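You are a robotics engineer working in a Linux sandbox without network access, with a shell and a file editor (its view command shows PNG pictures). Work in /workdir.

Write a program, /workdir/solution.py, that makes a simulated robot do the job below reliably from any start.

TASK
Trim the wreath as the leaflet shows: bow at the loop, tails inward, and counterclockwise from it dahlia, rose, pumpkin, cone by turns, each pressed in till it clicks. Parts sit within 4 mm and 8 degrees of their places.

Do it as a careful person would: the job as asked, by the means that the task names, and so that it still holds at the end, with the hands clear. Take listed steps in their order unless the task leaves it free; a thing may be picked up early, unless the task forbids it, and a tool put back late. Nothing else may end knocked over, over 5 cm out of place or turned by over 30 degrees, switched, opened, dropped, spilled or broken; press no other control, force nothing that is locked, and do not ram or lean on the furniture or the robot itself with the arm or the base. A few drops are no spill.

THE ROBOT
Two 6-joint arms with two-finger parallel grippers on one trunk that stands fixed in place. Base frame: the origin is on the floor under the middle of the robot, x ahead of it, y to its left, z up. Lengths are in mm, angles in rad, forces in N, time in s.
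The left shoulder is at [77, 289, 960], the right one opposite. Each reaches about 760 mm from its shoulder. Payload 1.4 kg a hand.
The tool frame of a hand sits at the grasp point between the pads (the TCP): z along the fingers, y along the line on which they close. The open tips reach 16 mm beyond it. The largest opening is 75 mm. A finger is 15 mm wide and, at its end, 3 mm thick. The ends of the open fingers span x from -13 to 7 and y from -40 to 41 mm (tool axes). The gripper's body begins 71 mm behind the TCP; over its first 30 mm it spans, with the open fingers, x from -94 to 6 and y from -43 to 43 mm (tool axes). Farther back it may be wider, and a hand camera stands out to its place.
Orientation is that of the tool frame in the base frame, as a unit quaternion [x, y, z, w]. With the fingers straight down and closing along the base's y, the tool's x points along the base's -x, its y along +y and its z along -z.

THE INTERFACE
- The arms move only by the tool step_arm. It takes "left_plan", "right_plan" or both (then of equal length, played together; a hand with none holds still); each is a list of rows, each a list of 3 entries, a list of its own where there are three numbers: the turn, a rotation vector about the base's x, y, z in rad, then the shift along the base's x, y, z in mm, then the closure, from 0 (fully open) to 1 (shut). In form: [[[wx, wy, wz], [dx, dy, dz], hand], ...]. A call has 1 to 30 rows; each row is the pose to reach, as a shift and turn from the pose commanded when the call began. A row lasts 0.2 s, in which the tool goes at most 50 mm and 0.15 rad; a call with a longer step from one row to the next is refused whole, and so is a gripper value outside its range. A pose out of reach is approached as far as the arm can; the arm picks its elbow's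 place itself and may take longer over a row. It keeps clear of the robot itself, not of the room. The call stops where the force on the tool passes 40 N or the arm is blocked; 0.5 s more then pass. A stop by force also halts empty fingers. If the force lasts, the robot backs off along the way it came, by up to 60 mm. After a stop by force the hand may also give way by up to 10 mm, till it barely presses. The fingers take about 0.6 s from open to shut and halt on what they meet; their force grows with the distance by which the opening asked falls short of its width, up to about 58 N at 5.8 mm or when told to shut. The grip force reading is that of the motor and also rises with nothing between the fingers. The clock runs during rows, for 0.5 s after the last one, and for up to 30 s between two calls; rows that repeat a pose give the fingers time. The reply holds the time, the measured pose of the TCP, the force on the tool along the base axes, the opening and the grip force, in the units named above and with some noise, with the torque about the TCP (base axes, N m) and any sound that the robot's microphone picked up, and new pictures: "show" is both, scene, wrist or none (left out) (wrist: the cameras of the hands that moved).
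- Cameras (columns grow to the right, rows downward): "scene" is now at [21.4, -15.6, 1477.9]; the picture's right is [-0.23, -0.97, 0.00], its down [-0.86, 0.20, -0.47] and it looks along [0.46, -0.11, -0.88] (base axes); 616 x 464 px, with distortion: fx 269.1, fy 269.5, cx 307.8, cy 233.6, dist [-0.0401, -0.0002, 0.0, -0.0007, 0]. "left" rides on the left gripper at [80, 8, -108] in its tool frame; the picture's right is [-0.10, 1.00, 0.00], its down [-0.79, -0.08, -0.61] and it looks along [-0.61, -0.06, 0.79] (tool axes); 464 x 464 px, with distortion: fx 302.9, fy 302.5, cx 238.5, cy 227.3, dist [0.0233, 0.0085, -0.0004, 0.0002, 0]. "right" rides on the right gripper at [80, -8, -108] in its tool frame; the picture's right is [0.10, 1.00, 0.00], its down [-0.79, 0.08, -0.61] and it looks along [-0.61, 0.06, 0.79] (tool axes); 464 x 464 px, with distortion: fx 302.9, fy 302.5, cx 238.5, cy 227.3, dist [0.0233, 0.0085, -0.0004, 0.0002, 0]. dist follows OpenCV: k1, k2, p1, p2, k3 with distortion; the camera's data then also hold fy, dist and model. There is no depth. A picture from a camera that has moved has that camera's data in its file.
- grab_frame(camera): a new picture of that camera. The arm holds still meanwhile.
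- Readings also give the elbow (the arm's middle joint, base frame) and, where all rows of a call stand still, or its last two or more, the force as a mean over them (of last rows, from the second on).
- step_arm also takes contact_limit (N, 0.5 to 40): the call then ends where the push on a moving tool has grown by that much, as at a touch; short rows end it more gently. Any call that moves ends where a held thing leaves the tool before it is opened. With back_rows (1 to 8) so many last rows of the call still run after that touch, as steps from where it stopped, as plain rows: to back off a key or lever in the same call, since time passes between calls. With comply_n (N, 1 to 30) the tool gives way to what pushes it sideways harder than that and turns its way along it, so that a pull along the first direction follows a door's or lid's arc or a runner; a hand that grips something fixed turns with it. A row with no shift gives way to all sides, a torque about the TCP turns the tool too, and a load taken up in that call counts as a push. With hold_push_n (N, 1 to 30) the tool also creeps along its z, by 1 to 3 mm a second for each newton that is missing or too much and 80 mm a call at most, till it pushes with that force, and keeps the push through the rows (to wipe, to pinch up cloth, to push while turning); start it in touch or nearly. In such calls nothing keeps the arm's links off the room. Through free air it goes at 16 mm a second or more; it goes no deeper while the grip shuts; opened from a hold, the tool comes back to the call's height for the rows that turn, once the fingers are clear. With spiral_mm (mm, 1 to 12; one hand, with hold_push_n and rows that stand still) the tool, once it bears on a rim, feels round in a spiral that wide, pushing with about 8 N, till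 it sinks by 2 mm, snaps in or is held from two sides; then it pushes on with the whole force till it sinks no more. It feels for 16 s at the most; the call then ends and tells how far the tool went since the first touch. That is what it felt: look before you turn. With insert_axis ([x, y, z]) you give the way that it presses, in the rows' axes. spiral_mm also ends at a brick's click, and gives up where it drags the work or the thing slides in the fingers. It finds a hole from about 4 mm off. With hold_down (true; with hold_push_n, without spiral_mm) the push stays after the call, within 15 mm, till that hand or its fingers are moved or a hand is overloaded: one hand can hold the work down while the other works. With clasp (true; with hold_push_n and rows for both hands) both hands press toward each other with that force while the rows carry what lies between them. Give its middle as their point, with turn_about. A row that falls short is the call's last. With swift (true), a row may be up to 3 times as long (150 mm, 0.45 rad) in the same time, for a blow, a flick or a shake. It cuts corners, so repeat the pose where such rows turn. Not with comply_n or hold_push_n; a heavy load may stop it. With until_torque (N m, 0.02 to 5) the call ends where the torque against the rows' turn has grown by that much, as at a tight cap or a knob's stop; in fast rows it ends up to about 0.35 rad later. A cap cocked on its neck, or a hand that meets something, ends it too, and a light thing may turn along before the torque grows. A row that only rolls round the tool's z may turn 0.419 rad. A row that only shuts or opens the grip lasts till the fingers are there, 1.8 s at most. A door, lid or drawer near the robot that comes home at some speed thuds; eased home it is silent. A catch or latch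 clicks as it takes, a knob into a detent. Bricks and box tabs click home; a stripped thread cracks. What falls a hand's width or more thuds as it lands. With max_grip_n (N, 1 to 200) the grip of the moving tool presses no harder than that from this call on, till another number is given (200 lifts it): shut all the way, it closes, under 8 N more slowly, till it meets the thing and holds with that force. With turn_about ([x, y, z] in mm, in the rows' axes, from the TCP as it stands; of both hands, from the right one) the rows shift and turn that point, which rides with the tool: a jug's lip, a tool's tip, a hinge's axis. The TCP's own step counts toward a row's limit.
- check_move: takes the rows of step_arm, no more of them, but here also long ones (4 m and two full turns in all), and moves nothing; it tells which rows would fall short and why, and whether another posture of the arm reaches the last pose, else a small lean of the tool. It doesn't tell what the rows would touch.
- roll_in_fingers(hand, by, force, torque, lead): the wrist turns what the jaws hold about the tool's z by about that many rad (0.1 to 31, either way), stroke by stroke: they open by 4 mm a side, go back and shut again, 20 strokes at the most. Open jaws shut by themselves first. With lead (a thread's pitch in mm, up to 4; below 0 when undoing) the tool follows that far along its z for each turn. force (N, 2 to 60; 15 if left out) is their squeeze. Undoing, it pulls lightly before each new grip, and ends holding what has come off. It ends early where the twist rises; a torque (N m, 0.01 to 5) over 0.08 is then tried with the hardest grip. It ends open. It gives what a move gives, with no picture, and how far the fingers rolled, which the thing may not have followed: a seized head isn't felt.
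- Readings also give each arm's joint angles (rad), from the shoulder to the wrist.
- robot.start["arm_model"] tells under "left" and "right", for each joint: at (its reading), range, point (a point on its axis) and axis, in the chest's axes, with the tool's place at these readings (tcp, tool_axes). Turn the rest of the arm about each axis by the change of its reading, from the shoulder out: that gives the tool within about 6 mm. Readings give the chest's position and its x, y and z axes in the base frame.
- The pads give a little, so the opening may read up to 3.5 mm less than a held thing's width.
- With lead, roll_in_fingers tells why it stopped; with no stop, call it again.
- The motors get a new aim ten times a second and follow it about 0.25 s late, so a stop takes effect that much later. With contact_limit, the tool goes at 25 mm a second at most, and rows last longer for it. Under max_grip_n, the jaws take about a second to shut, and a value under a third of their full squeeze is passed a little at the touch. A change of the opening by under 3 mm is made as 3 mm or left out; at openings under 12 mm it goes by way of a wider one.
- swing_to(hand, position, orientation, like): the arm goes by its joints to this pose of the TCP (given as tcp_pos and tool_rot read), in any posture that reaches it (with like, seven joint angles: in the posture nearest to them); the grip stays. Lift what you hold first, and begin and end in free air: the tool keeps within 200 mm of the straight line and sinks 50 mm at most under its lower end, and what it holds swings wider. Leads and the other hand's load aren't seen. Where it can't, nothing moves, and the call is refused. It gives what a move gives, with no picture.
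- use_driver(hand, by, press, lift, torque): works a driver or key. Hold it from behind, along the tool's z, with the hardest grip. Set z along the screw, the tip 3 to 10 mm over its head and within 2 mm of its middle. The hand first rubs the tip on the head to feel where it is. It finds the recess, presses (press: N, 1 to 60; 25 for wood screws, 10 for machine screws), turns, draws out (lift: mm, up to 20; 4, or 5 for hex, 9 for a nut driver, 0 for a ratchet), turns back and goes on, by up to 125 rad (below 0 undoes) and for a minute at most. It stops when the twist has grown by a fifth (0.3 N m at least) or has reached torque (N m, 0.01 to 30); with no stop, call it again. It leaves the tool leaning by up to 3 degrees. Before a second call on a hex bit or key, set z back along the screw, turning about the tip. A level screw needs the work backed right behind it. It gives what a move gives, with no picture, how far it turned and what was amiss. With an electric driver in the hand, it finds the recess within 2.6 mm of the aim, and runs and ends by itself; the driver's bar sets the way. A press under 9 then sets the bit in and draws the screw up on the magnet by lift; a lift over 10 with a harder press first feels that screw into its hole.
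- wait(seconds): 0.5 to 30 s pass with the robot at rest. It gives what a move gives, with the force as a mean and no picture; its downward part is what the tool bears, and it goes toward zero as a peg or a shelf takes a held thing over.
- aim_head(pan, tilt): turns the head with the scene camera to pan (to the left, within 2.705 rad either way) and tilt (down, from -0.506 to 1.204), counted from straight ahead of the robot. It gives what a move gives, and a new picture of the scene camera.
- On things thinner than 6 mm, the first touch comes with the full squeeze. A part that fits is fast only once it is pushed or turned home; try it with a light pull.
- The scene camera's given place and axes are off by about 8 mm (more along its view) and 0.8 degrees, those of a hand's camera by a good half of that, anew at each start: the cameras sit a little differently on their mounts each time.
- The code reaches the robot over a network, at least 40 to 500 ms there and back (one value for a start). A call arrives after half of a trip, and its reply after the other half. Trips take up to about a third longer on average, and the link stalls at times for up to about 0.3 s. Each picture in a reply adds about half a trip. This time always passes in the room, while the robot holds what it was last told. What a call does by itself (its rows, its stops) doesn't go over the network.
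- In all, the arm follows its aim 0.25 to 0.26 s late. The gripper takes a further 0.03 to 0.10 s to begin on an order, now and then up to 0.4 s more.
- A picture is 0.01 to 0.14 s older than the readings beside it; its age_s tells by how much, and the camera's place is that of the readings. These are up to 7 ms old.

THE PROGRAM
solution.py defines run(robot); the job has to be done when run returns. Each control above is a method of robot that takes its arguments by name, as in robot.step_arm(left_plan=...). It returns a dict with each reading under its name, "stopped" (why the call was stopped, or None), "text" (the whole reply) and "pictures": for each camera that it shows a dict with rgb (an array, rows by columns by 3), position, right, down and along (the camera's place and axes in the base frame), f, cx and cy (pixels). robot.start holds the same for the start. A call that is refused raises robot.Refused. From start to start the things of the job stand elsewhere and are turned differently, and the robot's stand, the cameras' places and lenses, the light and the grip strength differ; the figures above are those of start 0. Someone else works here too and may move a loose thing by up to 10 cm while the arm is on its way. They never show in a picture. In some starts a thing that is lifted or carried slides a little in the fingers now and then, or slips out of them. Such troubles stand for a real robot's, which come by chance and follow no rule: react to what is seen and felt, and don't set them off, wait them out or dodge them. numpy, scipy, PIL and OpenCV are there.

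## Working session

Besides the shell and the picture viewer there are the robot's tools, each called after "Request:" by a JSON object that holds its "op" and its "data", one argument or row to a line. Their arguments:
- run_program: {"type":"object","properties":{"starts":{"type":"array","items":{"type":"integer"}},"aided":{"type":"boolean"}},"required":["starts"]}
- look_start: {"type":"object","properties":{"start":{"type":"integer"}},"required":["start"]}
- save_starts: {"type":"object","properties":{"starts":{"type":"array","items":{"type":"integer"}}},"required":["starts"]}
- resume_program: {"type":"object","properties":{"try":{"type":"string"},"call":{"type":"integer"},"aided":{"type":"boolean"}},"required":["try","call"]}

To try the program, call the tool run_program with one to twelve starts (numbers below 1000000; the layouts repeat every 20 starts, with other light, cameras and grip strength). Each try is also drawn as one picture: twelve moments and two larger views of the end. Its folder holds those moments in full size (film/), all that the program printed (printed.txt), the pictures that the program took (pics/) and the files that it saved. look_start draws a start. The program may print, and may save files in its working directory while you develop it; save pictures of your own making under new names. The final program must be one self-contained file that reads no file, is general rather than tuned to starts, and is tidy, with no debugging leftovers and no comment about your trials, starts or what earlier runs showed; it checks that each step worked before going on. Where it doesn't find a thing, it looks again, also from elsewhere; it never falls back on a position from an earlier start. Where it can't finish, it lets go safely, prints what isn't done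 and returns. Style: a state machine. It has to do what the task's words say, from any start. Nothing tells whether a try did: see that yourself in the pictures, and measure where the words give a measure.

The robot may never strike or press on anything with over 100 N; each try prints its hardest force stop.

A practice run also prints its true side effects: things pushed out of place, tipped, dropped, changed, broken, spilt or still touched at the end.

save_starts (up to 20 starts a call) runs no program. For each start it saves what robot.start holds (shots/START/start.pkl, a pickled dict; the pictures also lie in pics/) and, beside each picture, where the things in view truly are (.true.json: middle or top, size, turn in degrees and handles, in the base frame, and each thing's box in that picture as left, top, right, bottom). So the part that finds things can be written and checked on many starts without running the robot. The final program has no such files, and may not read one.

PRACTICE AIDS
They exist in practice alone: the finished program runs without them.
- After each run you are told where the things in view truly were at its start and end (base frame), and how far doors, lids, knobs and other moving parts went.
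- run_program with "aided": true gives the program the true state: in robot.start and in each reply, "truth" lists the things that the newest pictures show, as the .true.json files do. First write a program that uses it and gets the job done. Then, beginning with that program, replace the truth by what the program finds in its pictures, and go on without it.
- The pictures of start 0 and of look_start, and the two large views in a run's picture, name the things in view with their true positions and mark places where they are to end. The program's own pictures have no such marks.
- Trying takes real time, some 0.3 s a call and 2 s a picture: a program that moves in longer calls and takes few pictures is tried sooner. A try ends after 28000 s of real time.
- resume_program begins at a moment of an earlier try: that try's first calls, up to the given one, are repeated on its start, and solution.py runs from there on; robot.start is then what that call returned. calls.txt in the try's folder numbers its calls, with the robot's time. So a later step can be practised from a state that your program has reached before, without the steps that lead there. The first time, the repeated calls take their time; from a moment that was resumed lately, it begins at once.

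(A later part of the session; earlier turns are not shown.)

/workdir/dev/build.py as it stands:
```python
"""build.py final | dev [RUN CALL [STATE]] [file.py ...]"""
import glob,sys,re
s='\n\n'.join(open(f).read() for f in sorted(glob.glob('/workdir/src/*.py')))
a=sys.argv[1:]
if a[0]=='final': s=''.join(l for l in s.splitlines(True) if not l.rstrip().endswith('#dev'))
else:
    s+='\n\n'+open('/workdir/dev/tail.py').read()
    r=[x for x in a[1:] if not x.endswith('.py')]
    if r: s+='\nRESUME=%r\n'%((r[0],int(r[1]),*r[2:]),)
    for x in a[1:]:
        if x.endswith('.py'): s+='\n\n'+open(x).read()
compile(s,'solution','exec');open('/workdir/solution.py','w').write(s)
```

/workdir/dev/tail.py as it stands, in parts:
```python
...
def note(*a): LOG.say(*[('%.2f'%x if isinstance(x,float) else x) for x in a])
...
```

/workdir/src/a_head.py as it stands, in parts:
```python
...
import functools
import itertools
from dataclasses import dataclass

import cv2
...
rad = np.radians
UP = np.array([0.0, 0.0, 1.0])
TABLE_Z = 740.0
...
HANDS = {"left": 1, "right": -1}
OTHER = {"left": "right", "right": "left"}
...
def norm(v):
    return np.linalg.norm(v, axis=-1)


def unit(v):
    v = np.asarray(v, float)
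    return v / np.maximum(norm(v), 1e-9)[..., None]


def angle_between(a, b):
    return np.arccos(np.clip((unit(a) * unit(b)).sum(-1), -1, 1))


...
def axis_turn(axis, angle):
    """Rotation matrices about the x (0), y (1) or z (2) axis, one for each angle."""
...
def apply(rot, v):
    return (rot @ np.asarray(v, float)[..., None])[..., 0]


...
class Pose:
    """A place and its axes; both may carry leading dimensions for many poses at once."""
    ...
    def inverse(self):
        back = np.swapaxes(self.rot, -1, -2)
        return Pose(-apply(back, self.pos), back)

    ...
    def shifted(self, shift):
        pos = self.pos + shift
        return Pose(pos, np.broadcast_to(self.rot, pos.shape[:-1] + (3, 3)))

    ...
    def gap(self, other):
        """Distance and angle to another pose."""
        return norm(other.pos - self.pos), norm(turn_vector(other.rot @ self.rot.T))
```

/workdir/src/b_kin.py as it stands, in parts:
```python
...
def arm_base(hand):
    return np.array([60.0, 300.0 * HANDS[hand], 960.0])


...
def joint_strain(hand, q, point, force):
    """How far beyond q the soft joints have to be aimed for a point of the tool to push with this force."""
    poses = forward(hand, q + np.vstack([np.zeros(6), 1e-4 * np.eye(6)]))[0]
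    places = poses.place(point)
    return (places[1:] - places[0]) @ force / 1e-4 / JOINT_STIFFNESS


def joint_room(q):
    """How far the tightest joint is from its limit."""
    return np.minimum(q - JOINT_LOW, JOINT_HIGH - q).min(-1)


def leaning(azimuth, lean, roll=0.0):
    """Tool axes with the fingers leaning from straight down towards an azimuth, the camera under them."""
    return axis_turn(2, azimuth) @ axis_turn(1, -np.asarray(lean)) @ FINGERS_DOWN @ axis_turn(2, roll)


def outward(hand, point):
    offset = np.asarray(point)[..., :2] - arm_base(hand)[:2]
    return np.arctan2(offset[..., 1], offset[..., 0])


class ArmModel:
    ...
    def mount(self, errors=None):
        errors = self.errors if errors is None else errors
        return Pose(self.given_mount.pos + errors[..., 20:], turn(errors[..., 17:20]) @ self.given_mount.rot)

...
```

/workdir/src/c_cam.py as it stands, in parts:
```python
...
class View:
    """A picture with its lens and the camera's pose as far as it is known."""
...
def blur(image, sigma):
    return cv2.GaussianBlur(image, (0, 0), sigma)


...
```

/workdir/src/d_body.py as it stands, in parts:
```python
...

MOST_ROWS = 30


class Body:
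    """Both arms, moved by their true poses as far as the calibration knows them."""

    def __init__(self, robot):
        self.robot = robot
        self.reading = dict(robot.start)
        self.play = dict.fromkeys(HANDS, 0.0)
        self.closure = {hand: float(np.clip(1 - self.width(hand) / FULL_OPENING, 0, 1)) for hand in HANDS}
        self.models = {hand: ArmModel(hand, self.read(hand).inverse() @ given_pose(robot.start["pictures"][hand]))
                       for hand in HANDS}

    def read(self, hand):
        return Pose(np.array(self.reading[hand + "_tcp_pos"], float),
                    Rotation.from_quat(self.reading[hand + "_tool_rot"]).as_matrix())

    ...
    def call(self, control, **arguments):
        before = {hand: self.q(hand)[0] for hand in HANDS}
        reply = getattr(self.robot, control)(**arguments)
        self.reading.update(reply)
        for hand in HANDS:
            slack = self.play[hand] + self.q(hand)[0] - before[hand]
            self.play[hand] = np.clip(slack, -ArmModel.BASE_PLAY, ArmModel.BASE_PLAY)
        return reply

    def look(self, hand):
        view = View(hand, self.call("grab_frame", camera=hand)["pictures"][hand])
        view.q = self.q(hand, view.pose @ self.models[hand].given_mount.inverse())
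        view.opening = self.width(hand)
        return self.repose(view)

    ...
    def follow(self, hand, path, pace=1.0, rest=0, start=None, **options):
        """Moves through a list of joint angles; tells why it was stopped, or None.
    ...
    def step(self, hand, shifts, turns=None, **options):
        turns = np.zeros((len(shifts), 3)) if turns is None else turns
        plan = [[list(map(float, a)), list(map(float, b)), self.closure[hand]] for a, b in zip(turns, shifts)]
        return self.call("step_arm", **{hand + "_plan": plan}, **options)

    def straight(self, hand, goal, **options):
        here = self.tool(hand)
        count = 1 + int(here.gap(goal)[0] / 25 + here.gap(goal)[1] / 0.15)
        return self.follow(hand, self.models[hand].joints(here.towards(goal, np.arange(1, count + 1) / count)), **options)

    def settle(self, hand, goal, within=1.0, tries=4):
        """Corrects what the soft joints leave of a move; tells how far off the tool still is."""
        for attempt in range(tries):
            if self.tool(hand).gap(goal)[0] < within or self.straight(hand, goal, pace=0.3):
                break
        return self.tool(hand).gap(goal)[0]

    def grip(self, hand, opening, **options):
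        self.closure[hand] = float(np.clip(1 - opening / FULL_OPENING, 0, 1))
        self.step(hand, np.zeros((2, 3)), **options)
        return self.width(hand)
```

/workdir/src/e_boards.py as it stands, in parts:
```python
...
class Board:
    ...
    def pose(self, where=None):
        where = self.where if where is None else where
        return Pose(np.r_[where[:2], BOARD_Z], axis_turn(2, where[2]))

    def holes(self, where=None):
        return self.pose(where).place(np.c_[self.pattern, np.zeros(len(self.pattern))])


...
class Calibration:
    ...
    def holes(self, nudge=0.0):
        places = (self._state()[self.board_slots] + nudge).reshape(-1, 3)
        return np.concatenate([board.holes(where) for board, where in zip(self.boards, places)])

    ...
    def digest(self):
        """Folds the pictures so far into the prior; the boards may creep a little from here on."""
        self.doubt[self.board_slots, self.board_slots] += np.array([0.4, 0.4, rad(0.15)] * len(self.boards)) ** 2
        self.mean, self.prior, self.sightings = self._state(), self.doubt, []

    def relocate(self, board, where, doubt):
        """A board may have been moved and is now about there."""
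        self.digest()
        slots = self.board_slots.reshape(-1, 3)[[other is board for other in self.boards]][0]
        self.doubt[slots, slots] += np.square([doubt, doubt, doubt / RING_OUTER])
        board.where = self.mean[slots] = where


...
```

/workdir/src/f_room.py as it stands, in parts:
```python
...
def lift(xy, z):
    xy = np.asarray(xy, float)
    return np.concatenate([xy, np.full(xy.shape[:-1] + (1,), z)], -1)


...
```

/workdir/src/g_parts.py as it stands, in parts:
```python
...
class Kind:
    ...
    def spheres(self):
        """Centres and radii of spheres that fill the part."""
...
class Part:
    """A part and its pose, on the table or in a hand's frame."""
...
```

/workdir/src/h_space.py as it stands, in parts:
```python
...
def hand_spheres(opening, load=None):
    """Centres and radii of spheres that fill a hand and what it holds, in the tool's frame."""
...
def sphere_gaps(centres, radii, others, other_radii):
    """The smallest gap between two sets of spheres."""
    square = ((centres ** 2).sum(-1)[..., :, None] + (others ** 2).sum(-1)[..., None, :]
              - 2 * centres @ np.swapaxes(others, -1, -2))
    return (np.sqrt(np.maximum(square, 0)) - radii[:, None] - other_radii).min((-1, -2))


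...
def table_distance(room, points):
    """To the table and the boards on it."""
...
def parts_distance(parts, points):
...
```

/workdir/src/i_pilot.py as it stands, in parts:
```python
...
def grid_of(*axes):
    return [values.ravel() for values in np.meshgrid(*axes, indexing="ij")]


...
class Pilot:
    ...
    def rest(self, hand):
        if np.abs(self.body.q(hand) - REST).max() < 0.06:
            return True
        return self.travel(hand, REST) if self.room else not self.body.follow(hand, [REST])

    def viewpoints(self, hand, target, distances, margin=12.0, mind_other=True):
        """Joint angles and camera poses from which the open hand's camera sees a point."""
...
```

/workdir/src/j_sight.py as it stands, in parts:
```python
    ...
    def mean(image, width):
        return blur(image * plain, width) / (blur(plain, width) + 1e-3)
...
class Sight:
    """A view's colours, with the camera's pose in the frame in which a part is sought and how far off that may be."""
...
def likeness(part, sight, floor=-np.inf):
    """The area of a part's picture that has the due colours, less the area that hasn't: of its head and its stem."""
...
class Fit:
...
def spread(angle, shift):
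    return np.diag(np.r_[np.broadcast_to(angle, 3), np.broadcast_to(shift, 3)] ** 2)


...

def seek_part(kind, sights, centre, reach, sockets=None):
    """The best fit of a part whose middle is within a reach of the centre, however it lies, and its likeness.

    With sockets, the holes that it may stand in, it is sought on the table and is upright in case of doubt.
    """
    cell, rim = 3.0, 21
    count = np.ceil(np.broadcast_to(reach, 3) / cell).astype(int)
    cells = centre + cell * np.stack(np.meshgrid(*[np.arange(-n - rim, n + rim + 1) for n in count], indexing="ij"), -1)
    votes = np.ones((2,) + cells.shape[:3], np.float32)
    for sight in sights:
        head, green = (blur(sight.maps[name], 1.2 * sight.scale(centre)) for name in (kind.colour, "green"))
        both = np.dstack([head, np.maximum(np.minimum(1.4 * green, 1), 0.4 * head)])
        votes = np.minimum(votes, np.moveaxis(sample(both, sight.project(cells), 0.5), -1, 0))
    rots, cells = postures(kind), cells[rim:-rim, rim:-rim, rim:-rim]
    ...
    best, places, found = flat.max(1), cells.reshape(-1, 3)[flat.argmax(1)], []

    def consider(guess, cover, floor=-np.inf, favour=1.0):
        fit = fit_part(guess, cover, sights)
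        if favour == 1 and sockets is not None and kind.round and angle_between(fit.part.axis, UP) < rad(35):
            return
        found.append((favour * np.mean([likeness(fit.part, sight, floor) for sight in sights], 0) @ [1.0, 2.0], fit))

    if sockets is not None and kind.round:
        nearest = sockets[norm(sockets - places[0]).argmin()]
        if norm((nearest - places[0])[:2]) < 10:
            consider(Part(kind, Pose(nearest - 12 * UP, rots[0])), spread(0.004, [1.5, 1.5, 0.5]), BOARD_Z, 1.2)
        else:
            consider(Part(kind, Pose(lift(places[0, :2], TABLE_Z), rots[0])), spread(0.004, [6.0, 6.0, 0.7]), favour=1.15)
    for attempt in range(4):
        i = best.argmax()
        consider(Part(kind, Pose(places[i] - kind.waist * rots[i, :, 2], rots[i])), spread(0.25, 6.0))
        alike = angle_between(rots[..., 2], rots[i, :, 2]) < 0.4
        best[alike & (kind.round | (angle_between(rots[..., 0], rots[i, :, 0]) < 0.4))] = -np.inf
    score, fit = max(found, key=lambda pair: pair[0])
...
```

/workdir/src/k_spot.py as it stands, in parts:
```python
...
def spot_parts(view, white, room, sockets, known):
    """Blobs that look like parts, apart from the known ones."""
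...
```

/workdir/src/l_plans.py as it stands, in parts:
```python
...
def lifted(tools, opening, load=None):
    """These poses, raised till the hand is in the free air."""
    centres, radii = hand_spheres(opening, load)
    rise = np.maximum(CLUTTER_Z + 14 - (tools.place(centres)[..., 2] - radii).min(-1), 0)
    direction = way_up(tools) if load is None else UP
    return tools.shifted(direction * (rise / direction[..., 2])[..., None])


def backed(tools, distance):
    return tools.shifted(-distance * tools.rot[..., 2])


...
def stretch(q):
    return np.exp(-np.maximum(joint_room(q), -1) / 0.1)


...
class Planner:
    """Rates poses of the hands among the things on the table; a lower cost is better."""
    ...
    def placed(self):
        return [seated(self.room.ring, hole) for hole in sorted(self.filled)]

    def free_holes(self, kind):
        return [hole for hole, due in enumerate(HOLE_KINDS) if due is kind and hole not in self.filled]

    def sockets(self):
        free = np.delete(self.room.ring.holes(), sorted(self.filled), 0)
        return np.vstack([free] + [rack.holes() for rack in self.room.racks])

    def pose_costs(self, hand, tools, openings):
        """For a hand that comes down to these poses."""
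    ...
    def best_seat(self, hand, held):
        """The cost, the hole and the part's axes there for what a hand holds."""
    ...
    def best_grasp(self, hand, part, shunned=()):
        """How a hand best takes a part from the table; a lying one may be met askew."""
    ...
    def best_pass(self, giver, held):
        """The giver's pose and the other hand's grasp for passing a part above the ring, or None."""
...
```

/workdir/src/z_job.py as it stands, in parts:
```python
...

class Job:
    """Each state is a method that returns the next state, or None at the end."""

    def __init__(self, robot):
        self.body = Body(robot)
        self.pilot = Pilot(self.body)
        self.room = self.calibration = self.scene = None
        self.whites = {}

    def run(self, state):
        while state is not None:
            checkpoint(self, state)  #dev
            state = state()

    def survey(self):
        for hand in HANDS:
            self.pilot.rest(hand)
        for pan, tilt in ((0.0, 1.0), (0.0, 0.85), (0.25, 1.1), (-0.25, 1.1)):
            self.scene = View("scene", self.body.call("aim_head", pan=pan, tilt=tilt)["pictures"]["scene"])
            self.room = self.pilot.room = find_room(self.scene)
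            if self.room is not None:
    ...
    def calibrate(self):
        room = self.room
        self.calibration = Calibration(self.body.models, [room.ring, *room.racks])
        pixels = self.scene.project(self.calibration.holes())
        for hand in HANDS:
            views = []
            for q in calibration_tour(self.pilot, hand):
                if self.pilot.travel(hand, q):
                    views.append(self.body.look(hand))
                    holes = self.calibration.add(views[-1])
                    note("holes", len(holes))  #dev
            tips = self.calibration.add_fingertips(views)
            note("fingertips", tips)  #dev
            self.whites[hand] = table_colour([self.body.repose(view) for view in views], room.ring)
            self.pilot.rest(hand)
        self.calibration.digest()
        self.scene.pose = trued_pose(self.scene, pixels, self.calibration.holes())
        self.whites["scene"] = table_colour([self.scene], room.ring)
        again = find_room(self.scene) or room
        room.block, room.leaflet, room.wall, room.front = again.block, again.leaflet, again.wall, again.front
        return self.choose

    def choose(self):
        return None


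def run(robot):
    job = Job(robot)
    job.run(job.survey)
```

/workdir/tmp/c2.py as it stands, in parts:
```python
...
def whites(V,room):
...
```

```bash
cd /workdir; cat > src/m_insert.py <<'E'
# ---------------------------------------------------------------- putting a peg into its hole

class Insertion:
    """Feels for a hole with the peg of a held part and presses it home.

    The joints are soft: a push is made by aiming them beyond their place, and has to be taken back the same way.
    """
    STEP = 0.25
    CAPTURE = 1.1

    def __init__(self, body, hand, held, hole, rot):
        self.body, self.hand, self.held, self.hole, self.rot = body, hand, held, hole, rot
        self.aim = None
        self.touches = []
        steps = np.arange(-8, 8.01, self.STEP)
        self.places = np.stack(np.meshgrid(steps, steps, indexing="ij"), -1)
        self.chances = sum(np.exp(-(norm(self.places) / width) ** 2 / 2) / width ** 3 for width in (1.3, 3.0))

    @property
    def surface(self):
        return np.median(self.touches) if self.touches else 0.0

    def tip(self):
        """Where the peg's tip is, from the hole's mouth."""
        return (self.body.tool(self.hand) @ self.held.pose).pos - self.hole

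    def depth(self):
        return self.surface - self.tip()[2]

    def joints(self, xy, height):
        place = self.hole + lift(xy, self.surface + height)
        return self.body.models[self.hand].joints(Pose(place, self.rot) @ self.held.pose.inverse())

    def go(self, *path, pace=0.25):
        """Takes back any push and moves on through these joint angles."""
        path = path if self.aim is None else (self.body.q(self.hand), *path)
        start, self.aim = self.aim, None
        if self.body.follow(self.hand, path, pace=pace, rest=1, start=start):
            raise Setback("the hand was stopped at the ring")

    def push(self, force, sink=0.0):
        """Aims so much lower and pushes straight down; tells whether the push stands."""
        q, tip = self.body.q(self.hand), self.tip()
        lower = q + self.joints(tip[:2], -self.depth() - sink) - self.joints(tip[:2], -self.depth())
        aim = lower + joint_strain(self.hand, q, self.held.pose.pos, -force * UP)
        stopped = self.body.follow(self.hand, [lower, aim] if sink else [aim], pace=0.12 + force / 100, rest=1, start=self.aim)
        self.aim = None if stopped else aim
        return not stopped

    def hover(self, xy):
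        height = 2.5 if self.touches else 3.5
        rise = [self.joints(self.tip()[:2], 8.0)] if self.depth() > -6 else []
        self.go(*rise, self.joints(xy, 8.0), self.joints(xy, height))
        for attempt in range(3):
            if norm(self.tip()[:2] - xy) > 0.7 or self.depth() < -height - 2:
                self.go(self.joints(xy, height))

    def peck(self):
        """Sets the peg down where the hole most likely is; tells whether it went in."""
        likely = blur(self.chances, 0.9 / self.STEP)
        onward = unit((self.hole - arm_base(self.hand))[:2])
        self.hover(self.places[np.unravel_index(likely.argmax(), likely.shape)] - 0.5 * onward)
        before = self.tip()
        self.push(3.0, sink=4.0 - self.depth())
        if 1.5 < self.depth() < 6:
            note("  partly", self.tip())  #dev
            self.push(6.0, sink=2.0)
        after = self.tip()
        note("PECK", before, after, "surface", self.surface, self.body.force(self.hand))  #dev
        if self.depth() > 5:
            return True
        self.touches.append(after[2])
        slide = after[:2] - before[:2]
        along = np.clip((self.places - before[:2]) @ slide / (slide @ slide + 1e-6), 0, 1)
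        passed = norm(self.places - before[:2] - along[..., None] * slide)
        self.chances *= 1 - 0.85 * np.exp(-(passed / self.CAPTURE) ** 2 / 1.4)
        return False

    def press(self):
        """Pushes harder and harder; tells whether the part clicked."""
        clicks, start = self.body.clicks, self.tip()
        for force in (7.0, 12.0, 16.0, 20.0, 23.0, 26.0, 29.0, 32.0):
            stands = self.push(force)
            note("PRESS", force, self.tip(), self.body.force(self.hand))  #dev
            if self.body.clicks > clicks or not stands or norm((self.tip() - start)[:2]) > 12:
                break
        if self.aim is not None:
            self.go(pace=0.5)
        return self.body.clicks > clicks

    def withdraw(self):
        self.go(self.joints(self.tip()[:2], 10.0), self.joints(self.tip()[:2], 25.0))
E
python3 - <<'E'
s=open('src/d_body.py').read()
s=s.replace('''MOST_ROWS = 30

''','''MOST_ROWS = 30


class Setback(Exception):
    """A step hasn't worked."""

''')
s=s.replace("        self.play = dict.fromkeys(HANDS, 0.0)\n","        self.clicks = 0\n        self.play = dict.fromkeys(HANDS, 0.0)\n")
s=s.replace("        self.reading.update(reply)\n","        self.reading.update(reply)\n        self.clicks += bool(re.search(r\"heard:.*(snap|click)\", reply[\"text\"]))\n")
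s=s.replace('''        self.closure[hand] = float(np.clip(1 - opening / FULL_OPENING, 0, 1))
        self.step(hand, np.zeros((2, 3)), **options)
''','''        closure = float(np.clip(1 - opening / FULL_OPENING, 0, 1))
        if closure != self.closure[hand]:
            self.closure[hand] = closure
            self.step(hand, np.zeros((2, 3)), **options)
''')
open('src/d_body.py','w').write(s)
s=open('src/a_head.py').read().replace("import itertools\n","import itertools\nimport re\n");open('src/a_head.py','w').write(s)
s=open('src/j_sight.py').read()
a=s.index('def seek_part');b=s.index('    cell, rim = 3.0, 21')
s=s[:a]+'''def seek_part(kind, sights, centre, reach, sockets=None, expected=None):
    """The best fit of a part whose middle is within a reach of the centre, however it lies, and its likeness.

    With sockets, the holes that it may stand in, it is sought on the table and is upright in case of doubt.
    An expected part, too, wins in case of doubt.
    """
'''+s[b:]
s=s.replace('''    if sockets is not None and kind.round:
        nearest''','''    if expected is not None:
        consider(expected, spread(0.15, 4.0), favour=1.15)
    if sockets is not None and kind.round:
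        nearest''').replace("nearest - 12 * UP","nearest - RACK_DEPTH * UP")
s=s.replace("        found.append((favour * np.mean([likeness(fit.part, sight, floor) for sight in sights], 0) @ [1.0, 2.0], fit))",
"        score = np.mean([likeness(fit.part, sight, floor) for sight in sights], 0) @ [1.0, 2.0]\n        found.append((score + (favour - 1) * abs(score), fit))")
open('src/j_sight.py','w').write(s)
s=open('src/k_eyes.py').read()
s+='''

def hidden_cost(planner, cameras, point):
    """How nearly the boards and other parts stand between these cameras and a point."""
    lines = point + unit(cameras - point)[:, None] * np.arange(32.0, 130.0, 8.0)[:, None]
    gaps = np.minimum(table_distance(planner.room, lines), parts_distance(planner.placed() + planner.loose, lines))
    return np.clip(1 - gaps.min(1) / 16, 0, 2)


def close_views(planner, hand, point):
    """Joint angles for two slanted looks at a point of the table, from well apart."""
    q, cameras = planner.pilot.viewpoints(hand, point, [165.0, 215.0])
    directions = unit(cameras.pos - point)
    costs = ((np.arcsin(directions[:, 2]) - rad(35)) / rad(30)) ** 2 + 2 * hidden_cost(planner, cameras.pos, point)
    costs += 0.15 * norm(q - REST) + stretch(q)
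    best = np.argsort(costs)[:400]
    apart = np.minimum(angle_between(directions[best, None], directions[best]), rad(75))
    pairs = costs[best, None] + costs[best] - apart / rad(25)
    return q[best[list(np.unravel_index(pairs.argmin(), pairs.shape))]] if len(q) else q


def side_view(pilot, hand):
    """Joint angles from which the other hand's camera sees the stem of what this hand holds, or None."""
    tool = pilot.body.tool(hand)
    part = pilot.loads[hand].on(tool)
    stem = part.pose.place(np.outer([0.0, 10.0, 20.0], UP))
    q, cameras = pilot.viewpoints(OTHER[hand], stem[2], [150.0, 185.0], margin=15)
    directions = unit(cameras.pos - stem[1])
    own = unit(tool.place(pilot.body.models[hand].mount().pos) - stem[1])
    costs = 2 * (directions @ own) ** 2 + 2 * (directions @ part.axis) ** 2 + 0.1 * norm(q - REST) + stretch(q)
    best = np.argsort(costs)[:300]
    lines = (stem[:, None] + directions[best, None, None] * np.arange(6.0, 100.0, 6.0)[:, None]).reshape(len(best), -1, 3)
    centres, radii = hand_spheres(pilot.body.width(hand))
    gaps = sphere_gaps(lines, np.zeros(lines.shape[1]), tool.place(centres), radii)
    return q[best[(costs[best] + np.clip(1 - gaps / 6, 0, 2)).argmin()]] if len(q) else None


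def hole_view(planner, hand, tool, hole):
    """Joint angles near a tool's pose over a hole, from which its camera sees the hole past what it holds."""
    pilot, model = planner.pilot, planner.body.models[hand]
    back, rise, nod = grid_of(np.arange(-40.0, 81.0, 20.0), np.arange(0.0, 41.0, 20.0), rad(np.arange(-40, 41, 10)))
    rot = tool.rot @ axis_turn(1, nod)
    ahead = unit(np.cross(tool.rot[:, 1], UP))
    tools = lifted(Pose(tool.pos - np.outer(back, ahead), rot), planner.body.width(hand), pilot.loads[hand])
    tools = tools.shifted(np.outer(rise, UP))
    q, cameras = model.joints(tools), tools @ model.mount()
    local = cameras.local(hole[None])[:, 0]
    lines = hole + unit(cameras.pos - hole)[:, None] * np.arange(20.0, 140.0, 6.0)[:, None]
    centres, radii = pilot.spheres(hand, q)
    gaps = np.minimum(sphere_gaps(lines, np.zeros(lines.shape[1]), centres, radii), parts_distance(planner.placed(), lines).min(1))
    costs = norm(q - model.joints(tool)) + 2 * (1 - unit(cameras.pos - hole)[:, 2]) + 3 * np.clip(1 - gaps / 14, 0, 1)
    costs += 20 * np.maximum(np.abs(local[:, :2]).max(1) / np.maximum(local[:, 2], 1) - 0.55, 0)
    return q[np.where((joint_room(q) > 0) & (pilot.air(hand, q) > 2), costs, np.inf).argmin()]
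'''
open('src/k_eyes.py','w').write(s)
s=open('src/z_job.py').read()
s=s[:s.index('    def choose(self):')]+'''    def choose(self):
        """Looks over the table and settles on the next part."""
        for hand in HANDS:
            self.park(hand)
        planner = self.planner
        due = [kind for kind in KINDS if planner.free_holes(kind)]
        if not due:
            return None
        view = View("scene", self.body.call("grab_frame", camera="scene")["pictures"]["scene"])
        view.pose = self.scene.pose
        spots = spot_parts(view, self.whites["scene"], self.room, planner.sockets(), planner.placed())
        for spot in spots:
            spot.score -= 0.25 * sum(self.same_place(spot.part, dud) for dud in self.duds)
        spots.sort(key=lambda spot: -spot.score)
        planner.loose = [part for kind in due for part in
                         [spot.part for spot in spots if spot.part.kind is kind][:len(planner.free_holes(kind))]]
        note("spots", [(s.part.kind.name, s.part.middle.round().tolist(), round(float(s.score), 2)) for s in spots if s.part.kind is due[0]][:6])  #dev
        candidates = [part for part in planner.loose if part.kind is due[0]]
        if not candidates:
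            return None
        self.part = min(candidates, key=lambda part: sum(self.same_place(part, other) for other in self.tried))
        planner.loose.remove(self.part)
        self.tried.append(self.part)
        self.hand = min(HANDS, key=lambda hand: norm(self.part.middle - arm_base(hand)))
        self.passes = 0
        return self.examine

    def examine(self):
        """Finds how the part and its near neighbours lie, from two close looks."""
        planner, sights = self.planner, []
        for q in close_views(planner, self.hand, self.part.middle):
            self.travel(self.hand, q)
            sights.append(self.sight(self.hand))
        fit, score = self.seek_on_table(self.part, sights)
        note("EXAMINE", self.part.kind.name, self.hand, fit.part.middle, "axis", fit.part.axis * 10, "score", score, "head", fit.head, "stem", fit.stem)  #dev
        if score < LEAST_LIKENESS:
            self.duds.append(self.part)
            raise Setback(f"no {self.part.kind.name} is where one seemed to be")
        self.part, self.sights = fit.part, sights
        for i, other in enumerate(planner.loose):
            if norm(other.middle - self.part.middle) < (85 if other.kind.round else 120):
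                fit, score = self.seek_on_table(other, sights)
                planner.loose[i] = fit.part if score > LEAST_LIKENESS else other
        return self.pick

    def pick(self):
        body, hand, part = self.body, self.hand, self.part
        grasp = self.planner.best_grasp(hand, part, self.missed)
        note("GRASP", hand, "cost", grasp.cost, grasp.tool.pos, "z", grasp.tool.rot[:, 2] * 10, "open", grasp.opening, "axis in hand", grasp.held.axis * 10)  #dev
        if not np.isfinite(grasp.cost):
            raise Setback(f"the {part.kind.name} is out of reach")
        self.travel(hand, body.models[hand].joints(lifted(grasp.tool, grasp.opening)))
        sight = self.sight(hand)
        shown = likeness(part, sight)[0]
        note("  last look", shown)  #dev
        body.grip(hand, grasp.opening)
        self.missed.append(grasp.tool)
        if body.straight(hand, grasp.tool, pace=0.4) or body.settle(hand, grasp.tool, 1.2, tries=2) > 5:
            raise Setback(f"the way to the {part.kind.name} is blocked")
        self.close_on(hand, grasp, part.on(body.tool(hand).inverse()))
        self.rise(hand)
        self.missed.pop()
        return self.inspect

    def inspect(self):
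        """Measures with both hands' cameras how the part sits in the fingers."""
        body, hand, other = self.body, self.hand, OTHER[self.hand]
        middle = lift(self.room.ring.where[:2], PASS_Z)
        self.park(other)
        self.travel(hand, body.models[hand].joints(Pose(middle, leaning(outward(hand, middle), rad(35)))))
        q = side_view(self.pilot, hand)
        if q is not None:
            self.travel(other, q)
        tool, held = body.tool(hand), self.pilot.loads[hand]
        sights = [self.sight(hand, tool, 0.3), self.sight(other, tool, 1.2)]
        fit, score = seek_part(held.kind, sights, held.middle, 12.0, expected=held)
        note("INSPECT", hand, "w", body.width(hand), "middle", fit.part.middle, "axis", fit.part.axis * 10, "tip moved", fit.part.pose.pos - held.pose.pos, "score", score, "head", fit.head, "stem", fit.stem, "doubt", np.degrees(fit.tilt_doubt), fit.place_doubt)  #dev
        self.pilot.loads[hand] = fit.part
        cost = self.planner.best_seat(hand, fit.part)[0] + (0 if body.width(hand) > 0.7 * held.kind.width else np.inf)
        note("  seat cost", cost)  #dev
        if cost > 1.5 and self.passes < 4:
            self.handover = self.planner.best_pass(hand, fit.part)
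            if self.handover is not None and self.handover[1].cost + PASS_COST < cost:
                return self.hand_over
        return self.insert if cost < 6 else self.lay_down

    def hand_over(self):
        body, giver, (tool, grasp) = self.body, self.hand, self.handover
        taker = grasp.hand
        note("PASS", giver, "cost", grasp.cost, "width", grasp.width, "axis in taker", grasp.held.axis * 10, "giver z", tool.rot[:, 2] * 10, "taker z", grasp.tool.rot[:, 2] * 10)  #dev
        self.passes += 1
        self.park(taker)
        self.travel(giver, body.models[giver].joints(tool))
        goal = body.tool(giver) @ tool.inverse() @ grasp.tool
        body.grip(taker, grasp.opening)
        self.travel(taker, body.models[taker].joints(backed(goal, 55)))
        body.settle(taker, backed(goal, 55), 1.5, tries=1)
        if body.straight(taker, goal, pace=0.3) or body.settle(taker, goal, 1.2, tries=2) > 4:
            body.straight(taker, backed(goal, 55), pace=0.4)
            raise Setback("the hands met")
        self.close_on(taker, grasp, self.pilot.loads[giver].on(body.tool(taker).inverse() @ body.tool(giver)))
        body.grip(giver, body.width(giver) + 12)
        self.pilot.loads[giver], self.hand = None, taker
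        body.straight(giver, backed(body.tool(giver), 55), pace=0.4)
        return self.inspect

    def insert(self):
        body, hand, ring = self.body, self.hand, self.room.ring
        self.park(OTHER[hand])
        held = self.pilot.loads[hand]
        cost, hole, rot = self.planner.best_seat(hand, held)
        tool = Pose(ring.holes()[hole], rot) @ held.pose.inverse()
        note("SEAT", hole, "cost", cost, "z", tool.rot[:, 2] * 10)  #dev
        self.travel(hand, hole_view(self.planner, hand, tool, ring.holes()[hole]))
        before = ring.holes()[hole]  #dev
        self.calibration.relocate(ring, ring.where, 2.5)
        seen = self.calibration.add(body.look(hand), needed=4.0)
        self.calibration.digest()
        note("  holes", seen, hole in seen, "moved", ring.holes()[hole] - before)  #dev
        tool = Pose(ring.holes()[hole], rot) @ held.pose.inverse()
        self.travel(hand, body.models[hand].joints(lifted(tool, body.width(hand), held)))
        body.straight(hand, tool.shifted(12 * UP), pace=0.5)
        insertion = Insertion(body, hand, held, ring.holes()[hole], rot)
        if not any(insertion.peck() for attempt in range(12)) or not insertion.press():
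            insertion.withdraw()
            raise Setback(f"the {held.kind.name} didn't go home")
        self.planner.filled.add(hole)
        note("DONE", hole, "pecks", len(insertion.touches) + 1, "tip", insertion.tip())  #dev
        self.release(hand)
        return self.choose

    def lay_down(self):
        """Lets go of the part on the table inside the ring."""
        body, hand = self.body, self.hand
        held, middle = self.pilot.loads[hand], lift(self.room.ring.where[:2], TABLE_Z)
        swing, lean = grid_of(rad(np.arange(-180, 180, 20)), rad(np.arange(-30, 51, 10)))
        rot = leaning(swing, lean)
        lowest = (held.pose.place(held.kind.corners) @ rot[:, 2].T).min(0)
        tools = Pose(middle - apply(rot, held.middle) * [1, 1, 0] + np.outer(3 - lowest, UP), rot)
        tool = tools[self.planner.pose_costs(hand, tools, body.width(hand) + 10).argmin()]
        self.park(OTHER[hand])
        self.travel(hand, body.models[hand].joints(lifted(tool, body.width(hand), held)))
        body.straight(hand, tool, pace=0.4)
        self.release(hand)
        return self.choose

    def recover(self):
        """Brings the hands into the free air and goes on with what they still hold."""
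        for hand in HANDS:
            if self.pilot.loads[hand] is not None and self.body.width(hand) < 3:
                self.pilot.loads[hand] = None
            self.rise(hand)
        holders = [hand for hand in HANDS if self.pilot.loads[hand] is not None]
        if not holders:
            return self.choose
        self.hand = holders[0]
        self.passes += 1
        return self.inspect if self.passes < 6 else self.lay_down

    # Steps that the states share.

    @staticmethod
    def same_place(part, other):
        return part.kind is other.kind and norm((part.middle - other.middle)[:2]) < 30

    def sight(self, hand, frame=None, doubt=0.5):
        hands = [(self.body.tool(each), self.body.width(each)) for each in (HANDS if frame else [hand])]
        return Sight(self.body.look(hand), self.whites[hand], hands, frame, doubt)

    def seek_on_table(self, part, sights):
        return seek_part(part.kind, sights, lift(part.middle[:2], 774.0), [24.0, 24.0, 21.0], self.planner.sockets())

    def check_load(self, hand):
        if self.pilot.loads[hand] is not None and self.body.width(hand) < 3:
            raise Setback(f"the {self.pilot.loads[hand].kind.name} has slipped out of the fingers")

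    def travel(self, hand, q):
        arrived = self.pilot.travel(hand, q)
        self.check_load(hand)
        if not arrived:
            raise Setback(f"the {hand} hand didn't get through")

    def park(self, hand):
        if not self.pilot.rest(hand):
            raise Setback(f"the {hand} hand didn't get to its rest")
        self.body.grip(hand, FULL_OPENING)

    def rise(self, hand):
        tool = self.body.tool(hand)
        goal = lifted(tool, self.body.width(hand), self.pilot.loads[hand])
        if tool.gap(goal)[0] > 4:
            self.body.straight(hand, goal, pace=0.4)
        self.check_load(hand)

    def close_on(self, hand, grasp, held):
        width = self.body.grip(hand, 0.0)
        if not 0.35 * grasp.width < width < grasp.width + 18:
            self.body.grip(hand, grasp.opening)
            raise Setback(f"the fingers missed the {held.kind.name}")
        self.pilot.loads[hand] = Part(held.kind, held.pose.shifted([0.0, grasp.held.middle[1] - held.middle[1], 0.0]))

    def release(self, hand):
        self.body.grip(hand, self.body.width(hand) + 9)
        self.pilot.loads[hand] = None
        self.rise(hand)


def run(robot):
    job = Job(robot)
    job.run(job.survey)
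'''
s=s.replace('''        self.whites = {}

''','''        self.whites = {}
        self.planner = self.part = self.hand = self.handover = None
        self.duds, self.tried, self.missed = [], [], []
        self.passes = self.setbacks = 0

''').replace('''            state = state()
''','''            try:
                state = state()
            except Setback as setback:
                print(setback)
                note("SETBACK", setback)  #dev
                self.setbacks += 1
                state = self.recover if self.setbacks < 25 else None
''').replace("        return self.choose\n\n    def choose","        self.planner = Planner(self.pilot)\n        return self.choose\n\n    def choose").replace("class Job:","LEAST_LIKENESS = 200.0\n\n\nclass Job:")
open('src/z_job.py','w').write(s)
E
cat > dev/up16.py <<'E'
def upgrade(job):
    job.body.clicks=0;job.planner=Planner(job.pilot);job.part=job.hand=job.handover=None;job.duds,job.tried,job.missed=[],[],[];job.passes=job.setbacks=0
E
cat > dev/stop.py <<'E'
_cp=checkpoint
def checkpoint(job,state):
    _cp(job,state)
    if state.__name__=='choose' and (len(job.planner.filled)>=4 or job.setbacks>=4) or job.setbacks>=6: raise RuntimeError('enough')
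E
python3 dev/build.py dev 016_start7 41 dev/up16.py dev/stop.py
```

```text
(no output)
```

Request:
{"op": "resume_program", "data": {
  "try": "016_start7",
  "call": 41,
  "aided": true
}}

```text
start 7: the program ran to its end; ended at 379 s after 157 calls; force stops 0; side effects: wr dahlia3 is still touched; picture: runs/017_start7/film.png
truly, at the start (base frame, mm): wreath ring middle [508.0, 75.0, 749.0], turned -90.0 degrees; dahlia pick middle [486.0, -315.0, 754.0], turned -126.0 degrees; rose pick middle [496.0, 464.0, 764.0], turned 158.0 degrees; pumpkin pick middle [510.0, -114.0, 758.0], turned 20.0 degrees; cone pick middle [357.0, 449.0, 761.0], turned 153.0 degrees; dahlia pick middle [707.0, 362.0, 762.0], turned 65.0 degrees; rose pick middle [737.0, 446.0, 764.0], turned 131.0 degrees; pumpkin pick middle [430.0, -321.0, 758.0], turned 54.0 degrees; cone pick middle [375.0, -165.0, 781.0], turned -90.0 degrees; dahlia pick middle [616.0, -246.0, 768.0], turned -90.0 degrees; rose pick middle [538.0, 306.0, 770.0], turned -90.0 degrees; pumpkin pick middle [375.0, 305.0, 776.0], turned -90.0 degrees; cone pick middle [615.0, 385.0, 781.0], turned -90.0 degrees; dahlia pick middle [376.0, -246.0, 768.0], turned -90.0 degrees; rose pick middle [458.0, 306.0, 770.0], turned -90.0 degrees; cone pick middle [744.0, -201.0, 762.0], turned -157.0 degrees
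truly, at the end (base frame, mm): wreath ring middle [499.0, 78.0, 749.0], turned -87.0 degrees; dahlia pick middle [466.0, 70.0, 752.0], turned 141.0 degrees; rose pick middle [496.0, 464.0, 764.0], turned 158.0 degrees; pumpkin pick middle [510.0, -114.0, 758.0], turned 20.0 degrees; dahlia pick middle [707.0, 362.0, 762.0], turned 65.0 degrees; rose pick middle [737.0, 446.0, 764.0], turned 131.0 degrees; cone pick middle [375.0, -165.0, 781.0], turned -90.0 degrees; dahlia pick middle [616.0, -246.0, 768.0], turned -90.0 degrees; rose pick middle [538.0, 306.0, 770.0], turned -90.0 degrees; cone pick middle [615.0, 385.0, 781.0], turned -90.0 degrees; dahlia pick middle [485.0, 78.0, 895.0], turned -129.0 degrees; rose pick middle [458.0, 306.0, 770.0], turned -90.0 degrees; pumpkin pick middle [756.0, -313.0, 758.0], turned -47.0 degrees; cone pick middle [744.0, -201.0, 762.0], turned -157.0 degrees; ribbon bow middle [604.0, -351.0, 759.0], turned -82.0 degrees; leaflet middle [868.0, 150.0, 873.0], turned -85.0 degrees
the dahlia didn't go home
the dahlia didn't go home
the dahlia didn't go home
the left hand didn't get to its rest
the left hand didn't get to its rest
the left hand didn't get to its rest
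CRASH Traceback (most recent call last):
  File "solution.py", line 2116, in run
    else: job.run(getattr(job,state))
          ~~~~~~~^^^^^^^^^^^^^^^^^^^^
  File "solution.py", line 1819, in run
    checkpoint(self, state)  #dev
    ~~~~~~~~~~^^^^^^^^^^^^^
  File "solution.py", line 2130, in checkpoint
    if state.__name__=='choose' and (len(job.planner.filled)>=4 or job.setbacks>=4) or job.setbacks>=6: raise RuntimeError('enough')
                                                                                                        ^^^^^^^^^^^^^^^^^^^^^^^^^^^^
RuntimeError: enough
```

```bash
cd /workdir && ls src dev && wc -l src/*.py
```

```text
dev:
S.py
X.py
__pycache__
build.py
exp1.py
holes.py
lib0.py
stop.py
tail.py
up16.py

src:
a_head.py
b_kin.py
c_cam.py
d_body.py
e_boards.py
f_room.py
g_parts.py
h_space.py
i_pilot.py
j_sight.py
k_eyes.py
k_spot.py
l_plans.py
m_insert.py
z_job.py
   111 src/a_head.py
   124 src/b_kin.py
    63 src/c_cam.py
   107 src/d_body.py
   210 src/e_boards.py
   131 src/f_room.py
   113 src/g_parts.py
    93 src/h_space.py
    96 src/i_pilot.py
   249 src/j_sight.py
   103 src/k_eyes.py
    71 src/k_spot.py
   208 src/l_plans.py
    92 src/m_insert.py
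   271 src/z_job.py
  2042 total
```

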